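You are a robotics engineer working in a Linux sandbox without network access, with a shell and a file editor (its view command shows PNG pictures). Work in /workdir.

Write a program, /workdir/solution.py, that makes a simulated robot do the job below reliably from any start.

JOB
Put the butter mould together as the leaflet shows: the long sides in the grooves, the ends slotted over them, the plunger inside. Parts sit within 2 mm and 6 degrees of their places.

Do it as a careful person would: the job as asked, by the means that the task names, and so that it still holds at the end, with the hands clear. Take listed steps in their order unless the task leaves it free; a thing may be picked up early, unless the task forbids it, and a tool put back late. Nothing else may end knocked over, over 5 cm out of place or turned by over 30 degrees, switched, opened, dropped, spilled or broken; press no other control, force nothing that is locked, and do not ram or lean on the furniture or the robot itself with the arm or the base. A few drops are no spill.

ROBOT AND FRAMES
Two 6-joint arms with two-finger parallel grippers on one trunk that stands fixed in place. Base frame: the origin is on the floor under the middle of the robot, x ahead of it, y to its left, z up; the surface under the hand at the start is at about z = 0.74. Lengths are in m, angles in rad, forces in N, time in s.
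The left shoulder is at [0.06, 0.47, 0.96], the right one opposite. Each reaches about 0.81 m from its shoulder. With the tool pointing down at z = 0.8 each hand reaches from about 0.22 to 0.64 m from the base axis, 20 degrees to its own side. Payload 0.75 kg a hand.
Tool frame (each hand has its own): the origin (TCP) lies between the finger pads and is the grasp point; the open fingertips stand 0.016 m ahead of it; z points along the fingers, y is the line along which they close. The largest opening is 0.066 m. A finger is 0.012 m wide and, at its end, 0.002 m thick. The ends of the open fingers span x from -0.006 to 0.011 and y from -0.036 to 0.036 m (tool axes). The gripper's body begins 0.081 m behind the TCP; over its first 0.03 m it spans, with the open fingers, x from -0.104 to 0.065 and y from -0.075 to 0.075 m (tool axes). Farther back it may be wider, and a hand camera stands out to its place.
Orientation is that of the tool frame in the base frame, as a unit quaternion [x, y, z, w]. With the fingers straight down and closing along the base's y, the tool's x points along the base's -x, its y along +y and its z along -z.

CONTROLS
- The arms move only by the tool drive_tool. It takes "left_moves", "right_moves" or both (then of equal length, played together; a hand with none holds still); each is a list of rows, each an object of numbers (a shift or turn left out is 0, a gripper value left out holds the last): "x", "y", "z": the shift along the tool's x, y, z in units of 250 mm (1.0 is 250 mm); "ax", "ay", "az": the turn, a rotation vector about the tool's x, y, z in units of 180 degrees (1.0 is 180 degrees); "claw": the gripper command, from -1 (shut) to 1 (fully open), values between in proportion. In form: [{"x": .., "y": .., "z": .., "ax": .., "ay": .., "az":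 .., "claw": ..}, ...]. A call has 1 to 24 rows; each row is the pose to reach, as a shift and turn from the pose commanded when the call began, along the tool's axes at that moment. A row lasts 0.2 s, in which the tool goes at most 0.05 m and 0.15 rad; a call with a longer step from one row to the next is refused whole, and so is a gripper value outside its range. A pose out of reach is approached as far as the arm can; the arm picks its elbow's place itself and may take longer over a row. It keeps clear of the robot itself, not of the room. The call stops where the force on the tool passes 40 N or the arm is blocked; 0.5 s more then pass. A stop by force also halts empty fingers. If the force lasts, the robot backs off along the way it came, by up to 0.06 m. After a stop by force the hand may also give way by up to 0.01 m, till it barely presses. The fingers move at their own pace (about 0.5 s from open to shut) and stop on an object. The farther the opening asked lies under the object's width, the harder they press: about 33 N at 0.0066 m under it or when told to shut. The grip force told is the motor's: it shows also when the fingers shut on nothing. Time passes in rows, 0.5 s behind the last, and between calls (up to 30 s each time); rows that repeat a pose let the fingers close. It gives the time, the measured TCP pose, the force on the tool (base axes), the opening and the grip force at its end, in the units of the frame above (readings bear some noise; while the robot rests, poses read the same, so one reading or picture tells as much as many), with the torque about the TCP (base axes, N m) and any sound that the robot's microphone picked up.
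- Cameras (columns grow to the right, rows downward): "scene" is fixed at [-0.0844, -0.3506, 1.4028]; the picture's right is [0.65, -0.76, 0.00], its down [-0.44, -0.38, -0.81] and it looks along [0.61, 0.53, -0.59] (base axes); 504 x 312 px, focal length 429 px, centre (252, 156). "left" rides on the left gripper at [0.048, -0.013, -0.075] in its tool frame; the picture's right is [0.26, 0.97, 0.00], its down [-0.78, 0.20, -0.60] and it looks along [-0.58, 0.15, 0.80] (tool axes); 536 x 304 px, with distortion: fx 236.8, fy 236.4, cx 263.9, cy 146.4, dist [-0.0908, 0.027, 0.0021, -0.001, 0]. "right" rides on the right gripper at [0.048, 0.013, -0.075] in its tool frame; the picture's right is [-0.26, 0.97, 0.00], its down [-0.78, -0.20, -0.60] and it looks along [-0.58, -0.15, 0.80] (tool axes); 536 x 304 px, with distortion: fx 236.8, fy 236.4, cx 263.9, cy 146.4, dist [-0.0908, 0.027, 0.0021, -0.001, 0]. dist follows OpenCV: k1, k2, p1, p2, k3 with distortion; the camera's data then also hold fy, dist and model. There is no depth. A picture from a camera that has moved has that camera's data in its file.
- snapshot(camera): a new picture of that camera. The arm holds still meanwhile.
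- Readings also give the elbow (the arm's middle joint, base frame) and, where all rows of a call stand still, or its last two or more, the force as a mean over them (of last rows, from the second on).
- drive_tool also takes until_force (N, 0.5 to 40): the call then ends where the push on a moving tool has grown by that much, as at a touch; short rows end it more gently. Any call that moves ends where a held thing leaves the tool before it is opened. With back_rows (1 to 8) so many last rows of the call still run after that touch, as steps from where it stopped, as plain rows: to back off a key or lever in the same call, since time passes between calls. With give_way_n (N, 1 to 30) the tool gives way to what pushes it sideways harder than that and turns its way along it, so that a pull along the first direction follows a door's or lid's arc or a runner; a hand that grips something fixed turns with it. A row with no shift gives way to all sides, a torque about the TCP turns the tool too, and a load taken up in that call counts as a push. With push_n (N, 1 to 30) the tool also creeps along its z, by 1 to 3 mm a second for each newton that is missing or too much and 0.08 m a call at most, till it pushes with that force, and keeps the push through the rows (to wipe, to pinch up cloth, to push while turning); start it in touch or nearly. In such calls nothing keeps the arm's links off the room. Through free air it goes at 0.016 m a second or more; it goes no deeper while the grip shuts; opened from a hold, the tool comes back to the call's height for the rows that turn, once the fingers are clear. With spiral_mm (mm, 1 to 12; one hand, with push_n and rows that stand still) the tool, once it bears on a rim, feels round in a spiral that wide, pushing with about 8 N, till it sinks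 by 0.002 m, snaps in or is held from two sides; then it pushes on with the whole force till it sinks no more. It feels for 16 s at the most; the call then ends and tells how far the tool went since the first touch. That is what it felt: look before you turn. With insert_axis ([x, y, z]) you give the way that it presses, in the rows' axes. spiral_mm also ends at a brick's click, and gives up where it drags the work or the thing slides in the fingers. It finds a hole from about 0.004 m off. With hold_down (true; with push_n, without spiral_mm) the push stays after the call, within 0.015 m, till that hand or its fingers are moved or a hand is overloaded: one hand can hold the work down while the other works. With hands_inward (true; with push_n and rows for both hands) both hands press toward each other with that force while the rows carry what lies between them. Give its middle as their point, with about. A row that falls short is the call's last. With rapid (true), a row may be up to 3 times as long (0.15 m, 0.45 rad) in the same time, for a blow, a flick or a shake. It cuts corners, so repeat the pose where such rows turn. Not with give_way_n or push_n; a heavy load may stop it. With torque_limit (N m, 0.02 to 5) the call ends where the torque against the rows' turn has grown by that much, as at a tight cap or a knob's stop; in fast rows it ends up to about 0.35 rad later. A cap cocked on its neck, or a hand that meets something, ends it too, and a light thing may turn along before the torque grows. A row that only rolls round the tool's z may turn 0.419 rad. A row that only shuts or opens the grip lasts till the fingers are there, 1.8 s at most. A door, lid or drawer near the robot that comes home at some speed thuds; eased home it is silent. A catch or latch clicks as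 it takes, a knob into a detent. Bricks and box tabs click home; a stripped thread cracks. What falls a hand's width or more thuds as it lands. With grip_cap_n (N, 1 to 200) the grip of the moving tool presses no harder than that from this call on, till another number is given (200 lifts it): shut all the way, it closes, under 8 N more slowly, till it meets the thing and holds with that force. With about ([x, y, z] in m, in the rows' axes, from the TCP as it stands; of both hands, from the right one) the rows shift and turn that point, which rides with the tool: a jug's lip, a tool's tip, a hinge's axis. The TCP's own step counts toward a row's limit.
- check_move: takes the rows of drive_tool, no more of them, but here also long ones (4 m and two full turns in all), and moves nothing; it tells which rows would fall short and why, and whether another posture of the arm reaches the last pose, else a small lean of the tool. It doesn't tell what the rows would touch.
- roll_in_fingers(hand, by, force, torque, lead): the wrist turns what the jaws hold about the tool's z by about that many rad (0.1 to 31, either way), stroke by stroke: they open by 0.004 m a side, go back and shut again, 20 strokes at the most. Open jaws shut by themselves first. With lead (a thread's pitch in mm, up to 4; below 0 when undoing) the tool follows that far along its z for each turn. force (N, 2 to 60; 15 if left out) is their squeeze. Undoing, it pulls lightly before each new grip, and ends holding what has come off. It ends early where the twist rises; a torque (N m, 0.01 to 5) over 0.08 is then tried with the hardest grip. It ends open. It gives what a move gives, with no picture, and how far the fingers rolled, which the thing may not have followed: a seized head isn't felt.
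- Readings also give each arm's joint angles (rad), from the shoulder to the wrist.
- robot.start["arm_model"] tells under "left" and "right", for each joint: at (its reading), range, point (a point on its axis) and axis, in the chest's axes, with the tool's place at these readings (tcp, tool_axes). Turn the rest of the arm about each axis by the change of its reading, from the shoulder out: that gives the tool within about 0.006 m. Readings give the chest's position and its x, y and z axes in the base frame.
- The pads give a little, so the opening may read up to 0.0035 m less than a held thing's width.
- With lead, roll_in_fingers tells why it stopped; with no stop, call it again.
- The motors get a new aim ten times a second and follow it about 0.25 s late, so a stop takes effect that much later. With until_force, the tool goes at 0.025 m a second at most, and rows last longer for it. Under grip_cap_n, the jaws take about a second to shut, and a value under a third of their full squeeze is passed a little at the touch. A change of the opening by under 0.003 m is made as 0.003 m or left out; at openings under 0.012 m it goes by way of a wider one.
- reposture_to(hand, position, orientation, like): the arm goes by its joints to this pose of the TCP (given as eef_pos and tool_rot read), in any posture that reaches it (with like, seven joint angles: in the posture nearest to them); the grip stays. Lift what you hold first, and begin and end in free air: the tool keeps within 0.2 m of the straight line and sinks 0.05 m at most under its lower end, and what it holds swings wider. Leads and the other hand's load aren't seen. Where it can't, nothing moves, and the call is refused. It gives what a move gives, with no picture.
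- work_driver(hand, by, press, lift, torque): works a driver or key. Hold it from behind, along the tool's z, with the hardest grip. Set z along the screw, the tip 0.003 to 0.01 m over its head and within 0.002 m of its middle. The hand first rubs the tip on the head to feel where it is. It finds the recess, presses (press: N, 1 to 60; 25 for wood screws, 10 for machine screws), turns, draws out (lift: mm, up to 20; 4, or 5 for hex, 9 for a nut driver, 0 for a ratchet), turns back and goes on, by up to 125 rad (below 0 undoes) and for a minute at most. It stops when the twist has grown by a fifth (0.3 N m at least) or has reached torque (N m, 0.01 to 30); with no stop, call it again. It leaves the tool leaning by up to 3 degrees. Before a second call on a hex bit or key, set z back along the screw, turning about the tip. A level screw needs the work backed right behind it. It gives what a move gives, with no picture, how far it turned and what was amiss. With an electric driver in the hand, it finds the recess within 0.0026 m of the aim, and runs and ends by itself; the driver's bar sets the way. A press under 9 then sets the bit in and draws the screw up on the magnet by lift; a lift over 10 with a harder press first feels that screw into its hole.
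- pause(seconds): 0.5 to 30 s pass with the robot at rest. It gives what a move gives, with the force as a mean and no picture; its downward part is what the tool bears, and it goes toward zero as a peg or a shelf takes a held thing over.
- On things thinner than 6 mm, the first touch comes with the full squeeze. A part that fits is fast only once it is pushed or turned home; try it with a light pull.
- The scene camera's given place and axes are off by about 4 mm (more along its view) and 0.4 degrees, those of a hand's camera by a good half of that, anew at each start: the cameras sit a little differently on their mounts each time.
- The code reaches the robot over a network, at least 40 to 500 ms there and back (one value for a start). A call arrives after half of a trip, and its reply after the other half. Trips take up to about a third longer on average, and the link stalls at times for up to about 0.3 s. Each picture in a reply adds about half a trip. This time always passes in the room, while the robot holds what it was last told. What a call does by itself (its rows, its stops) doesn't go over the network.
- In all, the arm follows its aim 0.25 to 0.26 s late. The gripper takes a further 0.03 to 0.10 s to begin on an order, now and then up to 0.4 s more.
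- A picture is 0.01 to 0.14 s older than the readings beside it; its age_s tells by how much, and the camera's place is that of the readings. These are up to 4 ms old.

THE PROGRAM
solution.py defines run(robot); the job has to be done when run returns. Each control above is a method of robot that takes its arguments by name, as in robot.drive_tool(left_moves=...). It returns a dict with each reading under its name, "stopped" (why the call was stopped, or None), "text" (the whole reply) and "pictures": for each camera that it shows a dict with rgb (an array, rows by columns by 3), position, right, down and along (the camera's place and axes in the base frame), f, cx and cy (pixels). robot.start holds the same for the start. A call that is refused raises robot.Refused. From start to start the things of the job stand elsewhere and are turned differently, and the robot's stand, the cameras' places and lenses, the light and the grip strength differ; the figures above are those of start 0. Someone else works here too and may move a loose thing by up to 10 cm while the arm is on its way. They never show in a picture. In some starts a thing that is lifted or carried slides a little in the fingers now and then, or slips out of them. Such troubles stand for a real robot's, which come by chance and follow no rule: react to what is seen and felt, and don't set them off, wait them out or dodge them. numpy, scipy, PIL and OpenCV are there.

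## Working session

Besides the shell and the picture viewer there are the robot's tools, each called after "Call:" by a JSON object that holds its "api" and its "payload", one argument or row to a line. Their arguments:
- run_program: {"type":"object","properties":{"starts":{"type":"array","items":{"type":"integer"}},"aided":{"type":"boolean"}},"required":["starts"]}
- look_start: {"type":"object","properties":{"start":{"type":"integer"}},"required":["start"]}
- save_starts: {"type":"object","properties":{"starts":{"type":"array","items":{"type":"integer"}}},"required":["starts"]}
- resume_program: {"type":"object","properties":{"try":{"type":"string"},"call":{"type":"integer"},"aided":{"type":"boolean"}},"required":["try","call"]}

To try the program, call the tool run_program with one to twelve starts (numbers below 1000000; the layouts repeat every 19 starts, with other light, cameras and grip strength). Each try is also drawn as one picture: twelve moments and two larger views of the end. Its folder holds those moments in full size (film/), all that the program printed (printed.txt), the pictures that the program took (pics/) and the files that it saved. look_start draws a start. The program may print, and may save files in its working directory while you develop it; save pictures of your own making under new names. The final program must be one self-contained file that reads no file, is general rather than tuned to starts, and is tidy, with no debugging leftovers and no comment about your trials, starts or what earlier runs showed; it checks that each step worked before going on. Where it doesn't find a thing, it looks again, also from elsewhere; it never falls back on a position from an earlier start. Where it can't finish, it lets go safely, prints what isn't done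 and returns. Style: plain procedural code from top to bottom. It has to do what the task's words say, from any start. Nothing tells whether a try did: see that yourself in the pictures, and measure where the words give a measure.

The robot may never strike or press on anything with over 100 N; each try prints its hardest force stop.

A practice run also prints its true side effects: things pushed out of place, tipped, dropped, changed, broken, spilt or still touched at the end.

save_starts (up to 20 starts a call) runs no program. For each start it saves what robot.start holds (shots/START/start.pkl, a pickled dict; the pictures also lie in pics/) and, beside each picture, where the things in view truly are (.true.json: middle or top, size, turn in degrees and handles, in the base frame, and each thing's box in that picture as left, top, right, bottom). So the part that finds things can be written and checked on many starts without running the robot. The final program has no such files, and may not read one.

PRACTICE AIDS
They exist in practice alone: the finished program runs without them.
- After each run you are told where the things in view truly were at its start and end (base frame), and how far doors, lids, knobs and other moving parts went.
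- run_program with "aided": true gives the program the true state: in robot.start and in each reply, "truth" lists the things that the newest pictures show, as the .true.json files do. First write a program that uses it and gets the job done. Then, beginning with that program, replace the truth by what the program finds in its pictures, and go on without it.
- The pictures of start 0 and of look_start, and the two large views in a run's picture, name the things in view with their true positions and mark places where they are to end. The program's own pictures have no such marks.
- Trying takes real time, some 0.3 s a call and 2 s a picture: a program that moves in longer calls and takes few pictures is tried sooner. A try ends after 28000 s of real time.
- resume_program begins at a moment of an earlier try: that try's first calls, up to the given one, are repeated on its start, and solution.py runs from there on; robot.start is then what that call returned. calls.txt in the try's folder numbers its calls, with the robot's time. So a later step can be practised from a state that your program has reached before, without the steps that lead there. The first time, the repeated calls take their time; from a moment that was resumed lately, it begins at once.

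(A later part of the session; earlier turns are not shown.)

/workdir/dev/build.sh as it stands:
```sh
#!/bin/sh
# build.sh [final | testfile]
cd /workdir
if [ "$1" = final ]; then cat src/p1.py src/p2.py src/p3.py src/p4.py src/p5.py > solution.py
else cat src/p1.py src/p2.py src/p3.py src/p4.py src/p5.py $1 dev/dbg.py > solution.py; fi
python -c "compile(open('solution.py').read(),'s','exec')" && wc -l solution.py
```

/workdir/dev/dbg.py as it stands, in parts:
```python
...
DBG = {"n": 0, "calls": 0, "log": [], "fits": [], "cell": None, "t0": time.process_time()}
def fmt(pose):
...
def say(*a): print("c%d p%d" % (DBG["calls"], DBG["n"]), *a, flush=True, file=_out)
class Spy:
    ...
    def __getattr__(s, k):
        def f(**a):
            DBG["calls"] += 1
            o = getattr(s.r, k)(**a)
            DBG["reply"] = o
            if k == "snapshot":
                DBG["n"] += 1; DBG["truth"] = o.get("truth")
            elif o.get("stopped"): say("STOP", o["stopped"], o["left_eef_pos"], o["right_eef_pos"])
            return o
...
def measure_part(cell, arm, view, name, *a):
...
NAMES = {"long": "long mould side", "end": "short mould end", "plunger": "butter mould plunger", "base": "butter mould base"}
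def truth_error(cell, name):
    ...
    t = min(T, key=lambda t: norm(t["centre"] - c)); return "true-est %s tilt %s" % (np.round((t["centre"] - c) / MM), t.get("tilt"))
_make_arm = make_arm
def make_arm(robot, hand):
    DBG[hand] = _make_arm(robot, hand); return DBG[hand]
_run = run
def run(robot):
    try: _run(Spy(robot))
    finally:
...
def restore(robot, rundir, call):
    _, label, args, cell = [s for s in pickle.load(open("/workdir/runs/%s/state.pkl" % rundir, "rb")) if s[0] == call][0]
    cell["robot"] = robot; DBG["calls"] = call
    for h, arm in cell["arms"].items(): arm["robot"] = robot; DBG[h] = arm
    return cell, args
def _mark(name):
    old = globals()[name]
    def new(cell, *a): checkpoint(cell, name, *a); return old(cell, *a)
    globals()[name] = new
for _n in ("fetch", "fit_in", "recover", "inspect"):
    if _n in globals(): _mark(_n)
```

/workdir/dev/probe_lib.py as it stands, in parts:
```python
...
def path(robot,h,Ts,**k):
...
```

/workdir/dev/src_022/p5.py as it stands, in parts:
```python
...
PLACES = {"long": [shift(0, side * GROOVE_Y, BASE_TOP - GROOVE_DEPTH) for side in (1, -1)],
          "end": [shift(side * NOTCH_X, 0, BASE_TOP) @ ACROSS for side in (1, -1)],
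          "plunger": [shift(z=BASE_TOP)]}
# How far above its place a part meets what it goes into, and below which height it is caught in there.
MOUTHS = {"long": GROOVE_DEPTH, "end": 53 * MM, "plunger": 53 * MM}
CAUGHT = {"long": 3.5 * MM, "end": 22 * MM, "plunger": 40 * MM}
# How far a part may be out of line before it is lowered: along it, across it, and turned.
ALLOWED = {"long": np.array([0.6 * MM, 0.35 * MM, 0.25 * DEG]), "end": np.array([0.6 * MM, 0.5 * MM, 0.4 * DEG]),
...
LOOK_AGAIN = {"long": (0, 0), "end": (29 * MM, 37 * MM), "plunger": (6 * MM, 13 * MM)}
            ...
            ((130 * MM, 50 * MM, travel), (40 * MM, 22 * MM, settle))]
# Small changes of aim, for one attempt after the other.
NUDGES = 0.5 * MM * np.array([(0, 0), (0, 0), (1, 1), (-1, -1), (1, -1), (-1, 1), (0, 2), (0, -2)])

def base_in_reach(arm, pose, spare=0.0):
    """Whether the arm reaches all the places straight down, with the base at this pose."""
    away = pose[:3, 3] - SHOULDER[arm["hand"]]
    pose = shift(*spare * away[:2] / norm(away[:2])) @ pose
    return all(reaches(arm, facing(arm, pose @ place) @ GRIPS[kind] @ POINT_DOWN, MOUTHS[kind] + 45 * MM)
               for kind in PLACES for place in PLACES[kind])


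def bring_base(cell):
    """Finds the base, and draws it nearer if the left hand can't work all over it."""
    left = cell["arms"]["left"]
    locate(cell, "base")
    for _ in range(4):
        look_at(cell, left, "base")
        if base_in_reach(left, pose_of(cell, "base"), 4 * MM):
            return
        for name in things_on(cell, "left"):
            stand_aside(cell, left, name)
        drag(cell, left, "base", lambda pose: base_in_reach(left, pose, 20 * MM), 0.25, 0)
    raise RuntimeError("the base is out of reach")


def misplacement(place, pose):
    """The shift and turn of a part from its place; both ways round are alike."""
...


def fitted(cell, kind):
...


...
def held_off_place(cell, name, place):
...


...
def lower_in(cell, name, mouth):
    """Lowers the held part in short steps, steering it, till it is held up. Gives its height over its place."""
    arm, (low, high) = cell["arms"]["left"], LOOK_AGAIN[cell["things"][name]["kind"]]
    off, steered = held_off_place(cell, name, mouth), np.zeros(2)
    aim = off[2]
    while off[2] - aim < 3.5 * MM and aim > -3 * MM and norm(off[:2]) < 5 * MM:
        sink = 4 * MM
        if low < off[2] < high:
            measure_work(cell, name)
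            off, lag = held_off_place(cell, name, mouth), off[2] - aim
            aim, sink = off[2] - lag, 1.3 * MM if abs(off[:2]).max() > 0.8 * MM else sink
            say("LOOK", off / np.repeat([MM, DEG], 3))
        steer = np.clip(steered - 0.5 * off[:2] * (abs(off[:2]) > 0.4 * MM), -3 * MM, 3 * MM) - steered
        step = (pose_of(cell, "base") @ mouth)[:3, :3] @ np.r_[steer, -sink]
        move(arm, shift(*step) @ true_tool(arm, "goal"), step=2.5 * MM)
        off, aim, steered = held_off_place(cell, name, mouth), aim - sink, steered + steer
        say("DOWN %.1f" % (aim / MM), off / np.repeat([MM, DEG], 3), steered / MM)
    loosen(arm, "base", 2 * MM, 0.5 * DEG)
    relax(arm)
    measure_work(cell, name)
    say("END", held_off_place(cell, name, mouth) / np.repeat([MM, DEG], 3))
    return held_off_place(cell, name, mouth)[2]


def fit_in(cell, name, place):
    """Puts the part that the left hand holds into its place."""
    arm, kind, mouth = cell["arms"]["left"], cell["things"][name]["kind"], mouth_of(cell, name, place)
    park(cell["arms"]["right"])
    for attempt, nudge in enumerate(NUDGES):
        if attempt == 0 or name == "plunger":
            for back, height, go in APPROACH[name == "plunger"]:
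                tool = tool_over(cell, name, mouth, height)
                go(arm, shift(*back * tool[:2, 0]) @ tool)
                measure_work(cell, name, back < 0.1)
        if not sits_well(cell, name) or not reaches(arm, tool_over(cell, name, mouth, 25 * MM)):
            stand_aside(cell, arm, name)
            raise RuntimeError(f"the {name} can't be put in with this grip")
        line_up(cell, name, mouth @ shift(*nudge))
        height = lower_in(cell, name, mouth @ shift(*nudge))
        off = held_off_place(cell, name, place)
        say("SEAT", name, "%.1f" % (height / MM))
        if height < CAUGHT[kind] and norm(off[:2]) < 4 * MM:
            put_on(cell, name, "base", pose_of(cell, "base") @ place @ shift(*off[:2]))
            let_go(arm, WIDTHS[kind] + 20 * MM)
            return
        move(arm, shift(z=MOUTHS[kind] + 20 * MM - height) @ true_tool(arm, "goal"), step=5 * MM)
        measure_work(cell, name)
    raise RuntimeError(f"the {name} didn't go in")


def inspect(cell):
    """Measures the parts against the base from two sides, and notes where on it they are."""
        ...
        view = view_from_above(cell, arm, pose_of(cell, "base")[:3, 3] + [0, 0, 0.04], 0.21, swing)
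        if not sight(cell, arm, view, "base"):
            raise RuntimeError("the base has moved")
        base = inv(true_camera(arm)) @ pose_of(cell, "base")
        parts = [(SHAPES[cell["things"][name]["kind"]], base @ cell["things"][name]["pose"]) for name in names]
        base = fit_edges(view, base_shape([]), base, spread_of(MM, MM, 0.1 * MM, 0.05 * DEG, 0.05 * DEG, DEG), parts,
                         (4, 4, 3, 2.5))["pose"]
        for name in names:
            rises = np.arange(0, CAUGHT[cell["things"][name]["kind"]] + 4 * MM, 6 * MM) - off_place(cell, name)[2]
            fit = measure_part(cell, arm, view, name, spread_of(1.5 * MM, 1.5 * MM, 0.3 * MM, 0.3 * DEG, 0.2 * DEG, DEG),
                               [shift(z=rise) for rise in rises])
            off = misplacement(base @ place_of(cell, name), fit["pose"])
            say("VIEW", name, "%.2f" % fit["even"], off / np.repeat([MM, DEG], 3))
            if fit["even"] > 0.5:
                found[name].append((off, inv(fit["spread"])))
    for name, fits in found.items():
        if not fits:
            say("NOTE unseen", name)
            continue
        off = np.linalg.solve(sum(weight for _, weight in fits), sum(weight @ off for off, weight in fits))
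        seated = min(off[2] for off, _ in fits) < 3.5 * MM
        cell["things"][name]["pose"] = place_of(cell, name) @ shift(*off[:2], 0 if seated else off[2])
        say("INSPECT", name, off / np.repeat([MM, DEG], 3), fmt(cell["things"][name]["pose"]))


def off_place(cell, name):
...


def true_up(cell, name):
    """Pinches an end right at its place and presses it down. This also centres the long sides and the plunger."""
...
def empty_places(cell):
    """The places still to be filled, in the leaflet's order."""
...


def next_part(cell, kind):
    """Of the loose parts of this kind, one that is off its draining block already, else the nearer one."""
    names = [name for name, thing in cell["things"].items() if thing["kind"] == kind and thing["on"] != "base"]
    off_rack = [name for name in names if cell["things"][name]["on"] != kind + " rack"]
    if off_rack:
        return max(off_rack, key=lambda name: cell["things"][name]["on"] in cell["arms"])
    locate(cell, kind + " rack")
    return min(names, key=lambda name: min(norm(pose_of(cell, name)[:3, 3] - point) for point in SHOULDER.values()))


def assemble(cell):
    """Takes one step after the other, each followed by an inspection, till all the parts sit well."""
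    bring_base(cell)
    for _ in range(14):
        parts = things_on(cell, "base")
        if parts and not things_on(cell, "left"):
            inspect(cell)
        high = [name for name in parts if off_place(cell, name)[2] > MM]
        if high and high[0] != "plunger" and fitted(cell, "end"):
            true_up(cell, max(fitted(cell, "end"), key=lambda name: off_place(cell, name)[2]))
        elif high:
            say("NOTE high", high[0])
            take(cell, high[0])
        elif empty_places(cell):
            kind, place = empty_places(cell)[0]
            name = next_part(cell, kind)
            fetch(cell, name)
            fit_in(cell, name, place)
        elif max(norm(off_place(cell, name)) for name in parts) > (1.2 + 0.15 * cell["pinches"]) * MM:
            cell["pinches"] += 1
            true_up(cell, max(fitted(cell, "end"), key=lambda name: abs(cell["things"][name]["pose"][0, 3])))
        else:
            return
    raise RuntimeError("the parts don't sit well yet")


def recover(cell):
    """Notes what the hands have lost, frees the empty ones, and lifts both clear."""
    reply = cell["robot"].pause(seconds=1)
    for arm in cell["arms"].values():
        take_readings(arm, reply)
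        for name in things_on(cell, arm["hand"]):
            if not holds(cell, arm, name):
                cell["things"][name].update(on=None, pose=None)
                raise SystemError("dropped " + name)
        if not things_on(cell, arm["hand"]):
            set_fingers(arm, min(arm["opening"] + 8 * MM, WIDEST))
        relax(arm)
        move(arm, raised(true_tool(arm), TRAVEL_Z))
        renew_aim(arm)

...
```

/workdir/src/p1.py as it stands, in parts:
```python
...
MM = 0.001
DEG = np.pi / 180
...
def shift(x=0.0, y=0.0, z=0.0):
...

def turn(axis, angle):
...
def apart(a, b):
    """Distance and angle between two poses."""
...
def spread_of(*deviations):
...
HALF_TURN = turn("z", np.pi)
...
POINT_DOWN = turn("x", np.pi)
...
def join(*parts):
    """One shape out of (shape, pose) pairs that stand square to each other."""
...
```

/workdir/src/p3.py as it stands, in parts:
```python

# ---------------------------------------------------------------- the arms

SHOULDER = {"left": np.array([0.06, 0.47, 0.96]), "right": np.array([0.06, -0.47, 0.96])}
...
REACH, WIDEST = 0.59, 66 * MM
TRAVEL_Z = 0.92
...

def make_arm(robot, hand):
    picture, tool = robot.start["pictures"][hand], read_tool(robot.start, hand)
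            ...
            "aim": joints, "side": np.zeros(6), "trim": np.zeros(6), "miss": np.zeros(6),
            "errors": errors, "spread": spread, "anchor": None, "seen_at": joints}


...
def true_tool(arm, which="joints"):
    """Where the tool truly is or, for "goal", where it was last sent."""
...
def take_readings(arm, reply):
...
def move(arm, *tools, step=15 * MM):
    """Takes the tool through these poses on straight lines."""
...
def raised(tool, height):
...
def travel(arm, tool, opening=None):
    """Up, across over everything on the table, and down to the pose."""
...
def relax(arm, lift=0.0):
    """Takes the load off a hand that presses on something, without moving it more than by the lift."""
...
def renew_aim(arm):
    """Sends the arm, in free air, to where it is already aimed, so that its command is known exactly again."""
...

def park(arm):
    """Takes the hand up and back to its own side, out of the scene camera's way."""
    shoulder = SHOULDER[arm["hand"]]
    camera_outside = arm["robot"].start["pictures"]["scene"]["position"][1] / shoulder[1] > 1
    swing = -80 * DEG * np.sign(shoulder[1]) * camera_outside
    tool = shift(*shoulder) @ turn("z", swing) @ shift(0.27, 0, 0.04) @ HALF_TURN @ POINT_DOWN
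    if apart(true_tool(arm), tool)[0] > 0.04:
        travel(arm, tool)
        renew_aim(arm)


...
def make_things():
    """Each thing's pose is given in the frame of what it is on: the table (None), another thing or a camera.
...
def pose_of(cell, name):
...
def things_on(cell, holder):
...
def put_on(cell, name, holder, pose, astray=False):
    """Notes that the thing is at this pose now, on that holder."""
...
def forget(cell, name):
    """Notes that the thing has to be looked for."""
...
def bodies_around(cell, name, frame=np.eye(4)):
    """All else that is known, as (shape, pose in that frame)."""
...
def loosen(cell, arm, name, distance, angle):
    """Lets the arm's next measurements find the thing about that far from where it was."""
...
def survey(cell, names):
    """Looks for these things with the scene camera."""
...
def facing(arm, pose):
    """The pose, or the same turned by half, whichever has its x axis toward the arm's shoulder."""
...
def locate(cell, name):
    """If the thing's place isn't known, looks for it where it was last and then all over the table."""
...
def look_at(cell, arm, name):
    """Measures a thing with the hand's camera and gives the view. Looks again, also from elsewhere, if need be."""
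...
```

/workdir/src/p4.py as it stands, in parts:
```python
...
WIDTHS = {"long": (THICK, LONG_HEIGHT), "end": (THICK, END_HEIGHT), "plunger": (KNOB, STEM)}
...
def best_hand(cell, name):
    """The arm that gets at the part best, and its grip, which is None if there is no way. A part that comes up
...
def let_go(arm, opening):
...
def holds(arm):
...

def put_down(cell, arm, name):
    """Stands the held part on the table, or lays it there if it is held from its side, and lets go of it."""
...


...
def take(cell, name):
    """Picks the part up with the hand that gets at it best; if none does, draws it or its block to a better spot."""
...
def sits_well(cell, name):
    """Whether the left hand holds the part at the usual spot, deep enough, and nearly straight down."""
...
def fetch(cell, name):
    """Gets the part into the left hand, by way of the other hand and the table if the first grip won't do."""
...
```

```bash
cd /workdir && cat > dev/ed.py <<'EOF'
"""tiny edit helpers: F=Ed('src/p5.py'); F.rep(a,b); F.between(a,b,new); F.save()"""
class Ed:
    def __init__(s,f): s.f='/workdir/'+f; s.p=open(s.f).read()
    def rep(s,old,new,all=False):
        assert old in s.p, old
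        assert all or s.p.count(old)==1, ('ambiguous',old)
        s.p=s.p.replace(old,new); return s
    def between(s,a,b,new):
        i=s.p.index(a); j=s.p.index(b,i) if b else len(s.p)
        s.p=s.p[:i]+new+s.p[j:]; return s
    def save(s): open(s.f,'w').write(s.p)
EOF
python - <<'EOF'
import sys; sys.path.insert(0,'dev')
from ed import Ed
F=Ed('src/p5.py'); rep=F.rep; between=F.between
rep("stand_aside","put_down",True)
rep('''# How far above its place a part meets what it goes into, and below which height it is caught in there.
''','''# How far above its place a part meets what it goes into, below which height it is caught in there, and below
# which height it may be let go.
''')
rep('''CAUGHT = {"long": 3.5 * MM, "end": 22 * MM, "plunger": 40 * MM}
''','''CAUGHT = {"long": 3.5 * MM, "end": 22 * MM, "plunger": 45 * MM}
SEATED = {"long": 3.5 * MM, "end": 22 * MM, "plunger": 4 * MM}
''')
between('# Small changes of aim','def base_in_reach','''# Small changes of aim, along and across the part, for one attempt after the other.
NUDGES = np.array([(0, 0), (0, 1), (0, -1), (1, 0), (-1, 0), (0, 2), (0, -2), (0, 0)])
NUDGE_SIZE = {"long": 0.5 * MM, "end": 1.5 * MM, "plunger": 0.5 * MM}


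''')
rep('''    arm, (low, high) = cell["arms"]["left"], LOOK_AGAIN[cell["things"][name]["kind"]]
    off, steered = held_off_place(cell, name, mouth), np.zeros(2)
    aim = off[2]
    while off[2] - aim < 3.5 * MM and aim > -3 * MM and norm(off[:2]) < 5 * MM:
        sink = 4 * MM
        if low < off[2] < high:''','''    arm, kind = cell["arms"]["left"], cell["things"][name]["kind"]
    off, steered = held_off_place(cell, name, mouth), np.zeros(2)
    aim = off[2]
    while off[2] - aim < (7 if off[2] < CAUGHT[kind] else 3.5) * MM and aim > -3 * MM and norm(off[:2]) < 5 * MM:
        sink = 4 * MM
        if LOOK_AGAIN[kind][0] < off[2] < LOOK_AGAIN[kind][1]:''')
rep("abs(off[:2]).max() > 0.8 * MM","abs(off[:2]).max() > 1.2 * MM")
rep("(abs(off[:2]) > 0.4 * MM), -3 * MM, 3 * MM)","(abs(off[:2]) > 0.6 * MM), -2 * MM, 2 * MM)")
rep('loosen(arm, "base"','loosen(cell, arm, "base"')
rep("for attempt, nudge in enumerate(NUDGES):","for attempt, nudge in enumerate(NUDGES * NUDGE_SIZE[kind]):")
rep('''        if height < CAUGHT[kind] and norm(off[:2]) < 4 * MM:
            put_on(cell, name, "base", pose_of(cell, "base") @ place @ shift(*off[:2]))
            let_go(arm, WIDTHS[kind] + 20 * MM)''','''        if height < SEATED[kind] and norm(off[:2]) < 4 * MM:
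            put_on(cell, name, "base", pose_of(cell, "base") @ place @ shift(*off[:2]))
            let_go(arm, WIDTHS[kind][0] + 20 * MM)''')
rep('''            rises = np.arange(0, CAUGHT[cell["things"][name]["kind"]] + 4 * MM, 6 * MM) - off_place(cell, name)[2]
            fit = measure_part(cell, arm, view, name, spread_of(1.5 * MM, 1.5 * MM, 0.3 * MM, 0.3 * DEG, 0.2 * DEG, DEG),
                               [shift(z=rise) for rise in rises])
''','''            rises = np.arange(0, SEATED[cell["things"][name]["kind"]] + 4 * MM, 6 * MM) - off_place(cell, name)[2]
            spread = spread_of(1.5 * MM, 1.5 * MM, 0.3 * MM, 0.3 * DEG, 0.2 * DEG, DEG)
            fit = measure_part(cell, arm, view, name, spread, [shift(z=rise) for rise in rises])
''')
rep('''            say("NOTE unseen", name)
''','''            say("NOTE unseen", name)
            forget(cell, name)
''')
between('def next_part','def assemble','''def next_part(cell, kind):
    """Of the loose parts of this kind, the one to take first: one in a hand, one that is off its block and can be
    gripped, the nearer one on the block, and last a fallen one that is hemmed in."""
    def rank(name):
        holder = cell["things"][name]["on"]
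        if holder in cell["arms"]:
            return -1
        locate(cell, holder or name)
        if holder == kind + " rack":
            return min(norm(pose_of(cell, name)[:3, 3] - point) for point in SHOULDER.values())
        return 0 if best_hand(cell, name)[1] is not None else 2

    return min((name for name, thing in cell["things"].items() if thing["kind"] == kind and thing["on"] != "base"),
               key=rank)


def find_missing(cell):
    """Looks for the parts that have gone missing. One that turns up in an empty place counts as fitted."""
    for name, thing in cell["things"].items():
        if thing["kind"] in PLACES and thing["pose"] is None:
            locate(cell, name)
            say("NOTE found", name, fmt(thing["pose"]))
            for kind, place in empty_places(cell) if cell["things"]["base"]["pose"] is not None else []:
                off = misplacement(pose_of(cell, "base") @ place, pose_of(cell, name))
                if kind == thing["kind"] and norm(off[:3]) < 6 * MM and norm(off[3:]) < 5 * DEG:
                    put_on(cell, name, "base", pose_of(cell, "base") @ place)


''')
between('def assemble',None,'''def assemble(cell):
    """Takes one step after the other, each followed by an inspection, till all the parts sit well."""
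    find_missing(cell)
    bring_base(cell)
    for _ in range(14):
        if things_on(cell, "base") and not things_on(cell, "left"):
            inspect(cell)
            find_missing(cell)
        parts = things_on(cell, "base")
        high = [name for name in parts if off_place(cell, name)[2] > MM]
        if high and high[0] != "plunger" and fitted(cell, "end"):
            true_up(cell, max(fitted(cell, "end"), key=lambda name: off_place(cell, name)[2]))
        elif high:
            say("NOTE high", high[0])
            take(cell, high[0])
        elif empty_places(cell):
            kind, place = empty_places(cell)[0]
            name = next_part(cell, kind)
            fetch(cell, name)
            fit_in(cell, name, place)
        elif max(norm(off_place(cell, name)) for name in parts) > (1.2 + 0.15 * cell["pinches"]) * MM:
            cell["pinches"] += 1
            true_up(cell, max(fitted(cell, "end"), key=lambda name: abs(cell["things"][name]["pose"][0, 3])))
        else:
            return
    raise RuntimeError("the parts don't sit well yet")


def recover(cell):
    """Notes what the hands have lost, frees the empty ones, and lifts both clear."""
    reply = cell["robot"].pause(seconds=1)
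    for arm in cell["arms"].values():
        take_readings(arm, reply)
        for name in things_on(cell, arm["hand"]):
            if not holds(arm):
                forget(cell, name)
    for arm in sorted(cell["arms"].values(), key=lambda arm: len(things_on(cell, arm["hand"]))):
        if things_on(cell, arm["hand"]):
            relax(arm)
        elif true_tool(arm)[2, 3] < TRAVEL_Z + 30 * MM:
            let_go(arm, min(arm["opening"] + 8 * MM, WIDEST))
        move(arm, raised(true_tool(arm), TRAVEL_Z))
        renew_aim(arm)


def empty_hands(cell):
    for arm in cell["arms"].values():
        for name in things_on(cell, arm["hand"]):
            put_down(cell, arm, name)
        park(arm)


def persist(cell, step, attempts):
    """Does the step; after any trouble, recovers and tries again. Tells whether it got through."""
    for attempt in range(attempts):
        try:
            if attempt:
                recover(cell)
            step(cell)
            return True
        except (RuntimeError, cell["robot"].Refused) as trouble:
            print("Trouble:", trouble); say("TROUBLE", trouble)
    return False


def first_look(cell):
    survey(cell, ["base", "long rack", "end rack", "plunger"])


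def run(robot):
    cell = {"robot": robot, "things": make_things(), "arms": {hand: make_arm(robot, hand) for hand in SHOULDER},
            "pinches": 0}
    persist(cell, first_look, 2)
    done = persist(cell, assemble, 12)
    persist(cell, empty_hands, 3)
    if done:
        print("The mould is together.")
    elif empty_places(cell):
        print("Not done. Still to be put in:", ", ".join(kind for kind, _ in empty_places(cell)))
    else:
        print("Not done: the parts are in, but may be more than 2 mm from their places.")
''')
F.save()
F=Ed('dev/dbg.py')
F.rep('''    cell["robot"] = robot; DBG["calls"] = call
''','''    cell["robot"] = robot; DBG["calls"] = call
    for t in cell["things"].values():
        for k, v in dict(astray=False, last_seen=None, tries=0).items(): t.setdefault(k, v)
''')
F.rep('("fetch", "fit_in", "recover", "inspect")','("fetch", "fit_in", "recover", "inspect", "hand_over", "take")')
F.rep('''def _mark(name):''','''def resume_at(rundir, call, label=None):
    "replaces run: continue from a checkpoint"
    def run(robot):
        cell, args = restore(robot, rundir, call)
        if label == "recover": recover(cell)
        if label == "fit": persist(cell, lambda c: fit_in(c, *args), 1)
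        done = persist(cell, globals().get("STEP", assemble), globals().get("RETRIES", 6)); print("done", done)
        persist(cell, empty_hands, 2)
    return run
def _mark(name):''')
F.rep('''_run = run
def run(robot):
    try: _run(Spy(robot))''','''_run = run
def run(robot):
    try: (resume_at(*RESUME) if "RESUME" in globals() else _run)(Spy(robot))''')
F.save()
EOF
cat > dev/r.py <<'EOF'

RESUME = ("022_start3", 204, "recover"); RETRIES = 2
def STEP(cell):
    find_missing(cell); fetch(cell, next_part(cell, "end"))
EOF
grep -n CHECKPOINT runs/022_start3/dbg.txt runs/022_start4/dbg.txt; dev/build.sh dev/r.py
```

```text
runs/022_start3/dbg.txt:2:c7 p2 CHECKPOINT fetch long 1
runs/022_start3/dbg.txt:8:c16 p6 CHECKPOINT fit_in long 1
runs/022_start3/dbg.txt:27:c39 p11 CHECKPOINT inspect
runs/022_start3/dbg.txt:35:c43 p13 CHECKPOINT fetch long 2
runs/022_start3/dbg.txt:41:c52 p17 CHECKPOINT fit_in long 2
runs/022_start3/dbg.txt:63:c73 p23 CHECKPOINT inspect
runs/022_start3/dbg.txt:76:c77 p25 CHECKPOINT fetch end 2
runs/022_start3/dbg.txt:88:c109 p35 CHECKPOINT fit_in end 2
runs/022_start3/dbg.txt:174:c172 p52 CHECKPOINT inspect
runs/022_start3/dbg.txt:192:c176 p54 CHECKPOINT fetch end 1
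runs/022_start3/dbg.txt:206:c204 p63 CHECKPOINT recover
runs/022_start4/dbg.txt:5:c18 p5 CHECKPOINT fetch long 2
runs/022_start4/dbg.txt:11:c27 p9 CHECKPOINT fit_in long 2
runs/022_start4/dbg.txt:14:c28 p9 CHECKPOINT recover
1804 solution.py
```

Call:
{"api": "resume_program", "payload": {
  "try": "022_start3",
  "call": 204,
  "aided": true
}}

```text
start 3: the program crashed; ended at 385 s after 8 calls; force stops 0; side effects: none; picture: runs/024_start3/film.png
truly, at the start (base frame, m): butter mould base middle [0.459, 0.114, 0.751], turned 48.0 degrees; long mould side middle [0.496, 0.619, 0.778], turned 18.0 degrees; short mould end middle [0.655, -0.172, 0.774], turned -39.0 degrees; long mould side middle [0.514, 0.566, 0.778], turned 18.0 degrees; short mould end middle [0.62, -0.216, 0.774], turned -39.0 degrees; butter mould plunger middle [0.595, 0.422, 0.783], turned -9.0 degrees; new flame crown middle [0.5, -0.43, 0.747], turned -90.0 degrees; draining block middle [0.638, -0.194, 0.75], turned -129.0 degrees; knurled brass nut middle [0.46, -0.55, 0.746], turned -90.0 degrees; enamel burner cap middle [0.64, -0.42, 0.744], turned -90.0 degrees
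truly, at the end (base frame, m): butter mould base middle [0.459, 0.113, 0.751], turned 48.0 degrees; long mould side middle [0.434, 0.134, 0.785], turned -132.0 degrees; short mould end middle [0.271, -0.045, 0.745], turned 93.0 degrees; long mould side middle [0.483, 0.09, 0.785], turned -132.0 degrees; short mould end middle [0.496, 0.153, 0.789], turned 138.0 degrees; butter mould plunger middle [0.595, 0.422, 0.783], turned -9.0 degrees; draining block middle [0.637, -0.195, 0.75], turned -109.0 degrees
cpu 0 s, pictures 0
Traceback (most recent call last):
  File "solution.py", line 1770, in run
    try: (resume_at(*RESUME) if "RESUME" in globals() else _run)(Spy(robot))
         ~~~~~~~~~~~~~~~~~~~~~~~~~~~~~~~~~~~~~~~~~~~~~~~~~~~~~~~^^^^^^^^^^^^
  File "solution.py", line 1796, in run
    done = persist(cell, globals().get("STEP", assemble), globals().get("RETRIES", 6)); print("done", done)
  File "solution.py", line 1679, in persist
    step(cell)
    ~~~~^^^^^^
  File "solution.py", line 1705, in STEP
    find_missing(cell); fetch(cell, next_part(cell, "end"))
    ~~~~~~~~~~~~^^^^^^
  File "solution.py", line 1613, in find_missing
    locate(cell, name)
    ~~~~~~^^^^^^^^^^^^
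  File "solution.py", line 982, in locate
    view = view_from_above(cell, arm, np.array([x, y, TABLE_Z]), distance, swing)
  File "solution.py", line 962, in view_from_above
    park(other_arm(cell, arm))
    ~~~~^^^^^^^^^^^^^^^^^^^^^^
  File "solution.py", line 676, in park
    camera_outside = arm["robot"].start["pictures"]["scene"]["position"][1] / shoulder[1] > 1
                     ~~~~~~~~~~~~~~~~~~~~~~~~~~~~~~^^^^^^^^^
KeyError: 'scene'
```

```bash
cd /workdir && python - <<'EOF'
import sys; sys.path.insert(0,'dev')
from ed import Ed
F=Ed('src/p3.py')
F.between('def park(','# -------','''def park(arm):
    if apart(true_tool(arm), arm["home"])[0] > 0.04:
        travel(arm, arm["home"])
        renew_aim(arm)


''')
F.rep('''def make_arm(''','''def home_of(robot, hand):
    """A pose up and back on the hand's own side, out of the scene camera's way."""
    shoulder = SHOULDER[hand]
    camera_outside = robot.start["pictures"]["scene"]["position"][1] / shoulder[1] > 1
    swing = -80 * DEG * np.sign(shoulder[1]) * camera_outside
    return shift(*shoulder) @ turn("z", swing) @ shift(0.27, 0, 0.04) @ HALF_TURN @ POINT_DOWN


def make_arm(''')
F.rep('''"errors": errors, "spread": spread, "anchor": None, "seen_at": joints}''','''"errors": errors, "spread": spread, "anchor": None, "seen_at": joints, "home": home_of(robot, hand)}''')
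F.save()
F=Ed('dev/dbg.py')
F.rep('''arm["robot"] = robot; DBG[h] = arm''','''arm["robot"] = robot; DBG[h] = arm; arm.setdefault("home", shift(*SHOULDER[h]) @ shift(0.27, 0, 0.04) @ HALF_TURN @ POINT_DOWN)''')
F.save()
EOF
dev/build.sh dev/r.py
```

```text
1807 solution.py
```

Call:
{"api": "resume_program", "payload": {
  "try": "022_start3",
  "call": 204,
  "aided": true
}}

```text
start 3: the program ran to its end; ended at 448 s after 36 calls; force stops 0; side effects: none; picture: runs/025_start3/film.png
truly, at the start (base frame, m): butter mould base middle [0.459, 0.114, 0.751], turned 48.0 degrees; long mould side middle [0.496, 0.619, 0.778], turned 18.0 degrees; short mould end middle [0.655, -0.172, 0.774], turned -39.0 degrees; long mould side middle [0.514, 0.566, 0.778], turned 18.0 degrees; short mould end middle [0.62, -0.216, 0.774], turned -39.0 degrees; butter mould plunger middle [0.595, 0.422, 0.783], turned -9.0 degrees; new flame crown middle [0.5, -0.43, 0.747], turned -90.0 degrees; draining block middle [0.638, -0.194, 0.75], turned -129.0 degrees; knurled brass nut middle [0.46, -0.55, 0.746], turned -90.0 degrees; enamel burner cap middle [0.64, -0.42, 0.744], turned -90.0 degrees
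truly, at the end (base frame, m): butter mould base middle [0.459, 0.113, 0.751], turned 48.0 degrees; long mould side middle [0.434, 0.134, 0.785], turned -132.0 degrees; short mould end middle [0.364, 0.301, 0.766], turned 151.0 degrees; long mould side middle [0.483, 0.09, 0.785], turned -132.0 degrees; butter mould plunger middle [0.595, 0.422, 0.783], turned -9.0 degrees; knurled brass nut middle [0.46, -0.55, 0.746], turned -90.0 degrees; new flame crown middle [0.5, -0.43, 0.747], turned -90.0 degrees; draining block middle [0.505, 0.592, 0.75], turned -72.0 degrees; burnt flame crown middle [0.46, -0.64, 0.747], turned -90.0 degrees; pan support middle [0.6, -0.56, 0.759], turned -90.0 degrees; enamel burner cap middle [0.64, -0.42, 0.744], turned -90.0 degrees
done True
cpu 5 s, pictures 6
```

```bash
cd /workdir && cat runs/025_start3/dbg.txt; python dev/ov.py runs/025_start3 3 1 1-6
```

```text
c204 p0 CHECKPOINT recover
c210 p0 CHECKPOINT fetch end 1
c214 p1 part end 1 ok e0.87 s59 moved [-0.2 0.1 0.4 | 0.14 0.37 0.26] true-est [-1.  3. -0.] tilt 1
c219 p1 CHECKPOINT take end 1
c223 p2 sight left end 1 ok fits 1 m0.99 s137 z0.6 moved [0.5 2.8 0.0 | -0.00 0.00 0.14]
c223 p2 GRIP end 1 left [0.0 0.0 34.6 | 180.00 0.00 0.00] at [298.9 -44.9 740.0 | -0.00 0.00 60.65]
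c225 p3 sight left end 1 ok fits 1 m0.98 s118 z0.9 moved [0.1 -0.4 0.0 | 0.00 0.00 -0.14]
c227 p4 sight left end 1 ok fits 1 m0.98 s135 z0.6 moved [0.1 -0.0 0.0 | 0.00 0.00 0.01]
c230 p5 part end 1 ok e0.99 s79 moved [-0.6 -0.0 1.0 | 0.10 0.57 0.11] true-est [1. 2. 1.] tilt 0
c233 p6 part end 1 SLID(0.22/27) e0.98 s74 moved [1.1 0.1 -5.9 | 0.08 -2.58 -0.18] true-est [ 3.  2. -6.] tilt 3
c240 p6 left offsets [ 1.04 -0.72  1.21 -3.91 -1.2  -1.77] mount [-1.96 -0.21  2.81  0.24  0.05  0.12]
c240 p6 right offsets [ 0.43  0.23 -0.14 -2.26  0.45  1.33] mount [-1.48  1.13 -0.77 -0.06 -0.12 -0.1 ]
```

View /workdir/dev/z1.png

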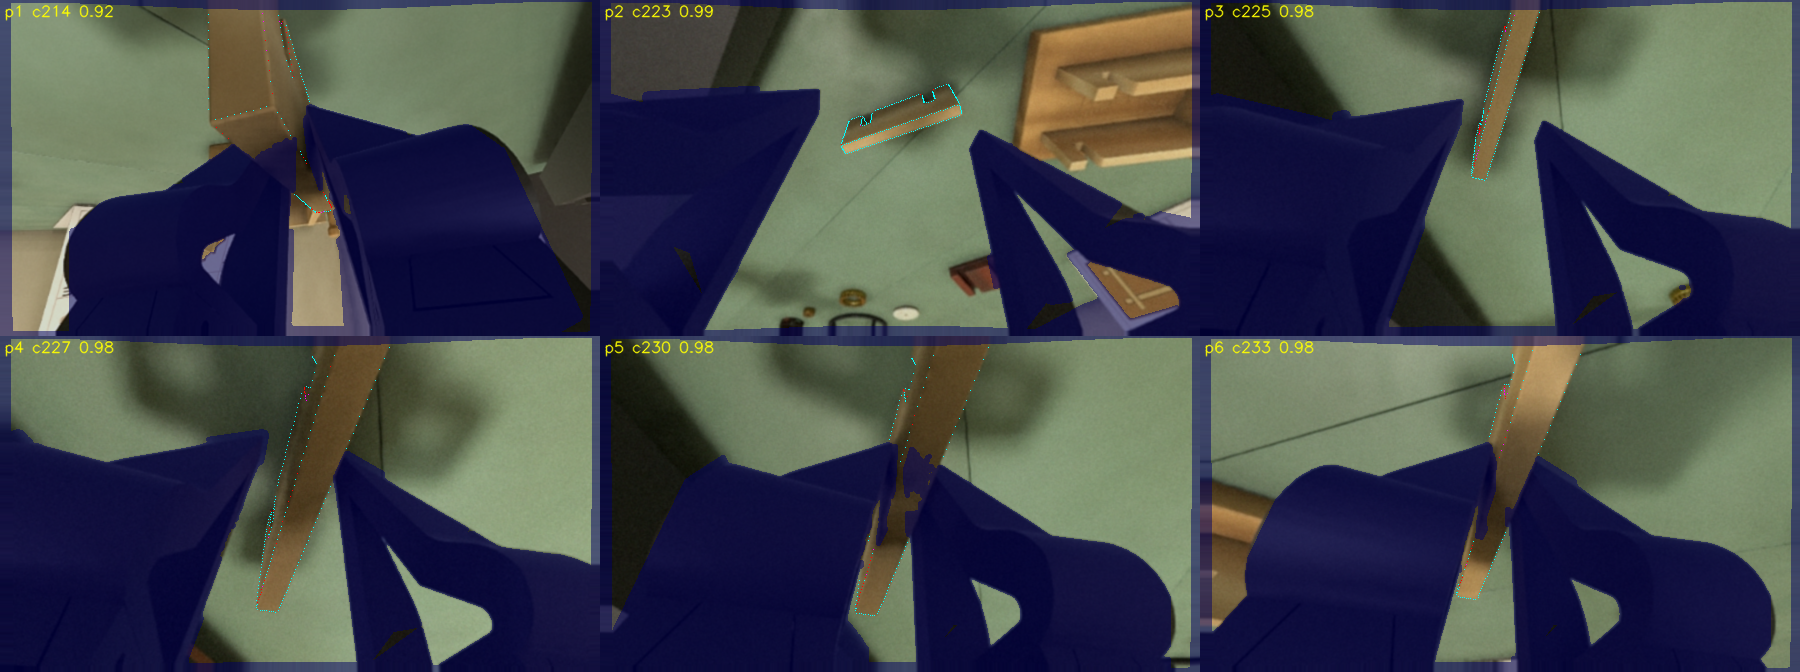

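```bash
cd /workdir && python - <<'EOF'
import sys; sys.path.insert(0,'dev')
from ed import Ed
F=Ed('dev/dbg.py')
F.rep('''            o = getattr(s.r, k)(**a)
''','''            hand = DBG.get("drop"); key = f"{hand}_moves"
            if k == "drive_tool" and key in a and len(a[key]) > 5 and abs(a[key][-1].get("x", 0)) + abs(a[key][-1].get("y", 0)) > 0.3:
                rows = a[key]; n = int(RNG.integers(1, len(rows) - 1)); DBG["drop"] = None; DBG["calls"] += 1
                s.r.drive_tool(**{key: rows[:n - 1] + [dict(r, claw=1.0) for r in rows[n - 1:n + 2]]})
                o = s.r.drive_tool(**{key: [{"claw": -1.0}] * 3}); o["stopped"] = "INJECTED at row %d of %d" % (n, len(rows))
            else: o = getattr(s.r, k)(**a)
''')
F.rep('''def run(robot):
    try: (resume''','''def run(robot):
    global RNG
    RNG = np.random.default_rng([int(abs(v) * 1e4) for v in robot.start["left_eef_pos"]] + [globals().get("SEED", 0)])
    try: (resume''')
F.rep('''_make_arm = make_arm
''','''def truth_list(kind):
    T = DBG.get("truth") or []
    if isinstance(T, dict): T = T.get("things", [])
    return ["%s yaw %s tilt %s" % (np.round(np.array(t["centre"]) * 1000), t.get("turn"), t.get("tilt")) for t in T if t["name"] == NAMES[kind]]
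_search_astray = search_astray
def search_astray(cell, view, camera, name):
    t = time.process_time(); ok = _search_astray(cell, view, camera, name); E = DBG["log"][-1]; th = cell["things"][name]
    E["astray"] = dict(name=name, camera=camera, things=copy.deepcopy(cell["things"]), others=bodies_around(cell, name, camera))
    E["fits"] = [x for x in E["fits"] if ok and np.allclose(camera @ x["fit"]["pose"], th["pose"])][:1]
    say("SEARCH", name, ok and "e%.2f %s" % (E["fits"][0]["fit"]["even"], fmt(th["pose"])), ok and truth_error(cell, name), "" if ok else truth_list(th["kind"]), "%.0fs" % (time.process_time() - t))
    return ok
_make_arm = make_arm
''')
F.save()
EOF
cat > dev/drops.py <<'EOF'

# practice: each kind of part is let fall once on a carry, fetched again and stood aside
def drop_cycle(cell):
    for kind in KINDS:
        if kind in cell.setdefault("practised", []): continue
        find_missing(cell)
        if not cell.get("based"): look_at(cell, cell["arms"]["left"], "base"); cell["based"] = True
        name = cell.setdefault("pick", {}).get(kind) or next_part(cell, kind); cell["pick"][kind] = name
        if name not in cell.setdefault("fell", []):
            while cell["things"][name]["on"] not in cell["arms"]: take(cell, name)
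            arm = cell["arms"][cell["things"][name]["on"]]; cell["fell"].append(name); DBG["drop"] = arm["hand"]
            if sits_well(cell, name):
                travel(arm, shift(z=0.14) @ facing(arm, pose_of(cell, "base")) @ shift(0.06) @ POINT_DOWN)
            else: put_down(cell, arm, name)
            DBG["drop"] = None
        fetch(cell, name); say("NOTE regained", name)
        put_down(cell, cell["arms"]["left"], name); cell["practised"].append(kind)
KINDS = ["long", "end", "plunger"]
assemble = drop_cycle
EOF
python - <<'EOF'
import pickle
L=pickle.load(open('/workdir/runs/025_start3/log.pkl','rb'))
print(L[1]['truth'][:2] if isinstance(L[1]['truth'],list) else L[1]['truth'])
EOF
dev/build.sh dev/drops.py
```

```text
[{'name': 'butter mould base', 'centre': [0.459, 0.113, 0.751], 'size': [0.19, 0.135, 0.022], 'yaw': 48.0, 'tilt': 0, 'foot_top_z': [0.74, 0.762]}, {'name': 'long mould side', 'centre': [0.434, 0.134, 0.785], 'size': [0.15, 0.01, 0.06], 'yaw': -132.0, 'tilt': 0, 'foot_top_z': [0.755, 0.815]}]
1840 solution.py
```

Call:
{"api": "run_program", "payload": {
  "starts": [1,2],
  "aided": true
}}

```text
start 1: the program ran to its end; ended at 290 s after 146 calls; force stops 0; side effects: none; picture: runs/026_start1/film.png
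truly, at the start (base frame, m): butter mould base middle [0.553, 0.09, 0.751], turned 127.0 degrees; long mould side middle [0.51, 0.559, 0.778], turned 2.0 degrees; short mould end middle [0.601, -0.206, 0.774], turned -30.0 degrees; long mould side middle [0.512, 0.503, 0.778], turned 2.0 degrees; short mould end middle [0.573, -0.254, 0.774], turned -30.0 degrees; butter mould plunger middle [0.637, 0.357, 0.783], turned 32.0 degrees; draining block middle [0.511, 0.531, 0.75], turned -88.0 degrees; draining block middle [0.587, -0.23, 0.75], turned -120.0 degrees
truly, at the end (base frame, m): butter mould base middle [0.553, 0.09, 0.751], turned 127.0 degrees; long mould side middle [0.51, 0.559, 0.778], turned 2.0 degrees; short mould end middle [0.6, -0.207, 0.774], turned -30.0 degrees; long mould side middle [0.444, 0.402, 0.77], turned -12.0 degrees; short mould end middle [0.364, 0.0, 0.766], turned 122.0 degrees; butter mould plunger middle [0.424, 0.251, 0.783], turned 58.0 degrees; draining block middle [0.511, 0.531, 0.75], turned -88.0 degrees; new flame crown middle [0.55, -0.48, 0.747], turned -90.0 degrees; knurled brass nut middle [0.51, -0.6, 0.746], turned -90.0 degrees; pan support middle [0.65, -0.61, 0.759], turned -90.0 degrees; draining block middle [0.586, -0.231, 0.75], turned -120.0 degrees; enamel burner cap middle [0.69, -0.47, 0.744], turned -90.0 degrees
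Trouble: the left arm was stopped: INJECTED at row 4 of 17
Trouble: the right arm was stopped: INJECTED at row 16 of 23
Trouble: the left arm was stopped: INJECTED at row 3 of 14
The mould is together.
cpu 42 s, pictures 38

start 2: the program crashed; ended at 95 s after 48 calls; force stops 0; side effects: bm side1 is still touched; picture: runs/026_start2/film.png
truly, at the start (base frame, m): butter mould base middle [0.522, 0.15, 0.751], turned 148.0 degrees; long mould side middle [0.453, 0.587, 0.778], turned -23.0 degrees; short mould end middle [0.446, -0.133, 0.774], turned 9.0 degrees; long mould side middle [0.431, 0.536, 0.778], turned -23.0 degrees; short mould end middle [0.454, -0.189, 0.774], turned 9.0 degrees; butter mould plunger middle [0.568, 0.37, 0.783], turned -179.0 degrees; draining block middle [0.45, -0.161, 0.75], turned -81.0 degrees
truly, at the end (base frame, m): butter mould base middle [0.522, 0.15, 0.751], turned 148.0 degrees; long mould side middle [0.454, 0.59, 0.778], turned -24.0 degrees; short mould end middle [0.446, -0.133, 0.774], turned 9.0 degrees; long mould side middle [0.478, 0.539, 0.807], turned -26.0 degrees; short mould end middle [0.454, -0.189, 0.774], turned 9.0 degrees; butter mould plunger middle [0.568, 0.37, 0.783], turned -179.0 degrees; draining block middle [0.442, 0.56, 0.75], turned -114.0 degrees; knurled brass nut middle [0.46, -0.55, 0.746], turned -90.0 degrees; new flame crown middle [0.5, -0.43, 0.747], turned -90.0 degrees; burnt flame crown middle [0.46, -0.64, 0.747], turned -90.0 degrees; pan support middle [0.6, -0.56, 0.759], turned -90.0 degrees; enamel burner cap middle [0.64, -0.42, 0.744], turned -90.0 degrees; draining block middle [0.45, -0.161, 0.75], turned -81.0 degrees
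Trouble: the left arm was stopped: INJECTED at row 4 of 17
cpu 26 s, pictures 14
Traceback (most recent call last):
  File "solution.py", line 1806, in run
    try: (resume_at(*RESUME) if "RESUME" in globals() else _run)(Spy(robot))
         ~~~~~~~~~~~~~~~~~~~~~~~~~~~~~~~~~~~~~~~~~~~~~~~~~~~~~~~^^^^^^^^^^^^
  File "solution.py", line 1697, in run
    done = persist(cell, assemble, 12)
  File "solution.py", line 1682, in persist
    step(cell)
    ~~~~^^^^^^
  File "solution.py", line 1720, in drop_cycle
    fetch(cell, name); say("NOTE regained", name)
    ~~~~~^^^^^^^^^^^^
  File "solution.py", line 1837, in new
    def new(cell, *a): checkpoint(cell, name, *a); return old(cell, *a)
                                                          ~~~^^^^^^^^^^
  File "solution.py", line 1369, in fetch
    hand_over(cell, arm, name)
    ~~~~~~~~~^^^^^^^^^^^^^^^^^
  File "solution.py", line 1837, in new
    def new(cell, *a): checkpoint(cell, name, *a); return old(cell, *a)
                       ~~~~~~~~~~^^^^^^^^^^^^^^^^
  File "solution.py", line 1818, in checkpoint
    pickle.dump(DBG["states"], open("state.pkl", "wb"))
    ~~~~~~~~~~~^^^^^^^^^^^^^^^^^^^^^^^^^^^^^^^^^^^^^^^^
_pickle.PicklingError: Can't pickle <class '<run_path>.Spy'>: import of module '<run_path>' failed
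```

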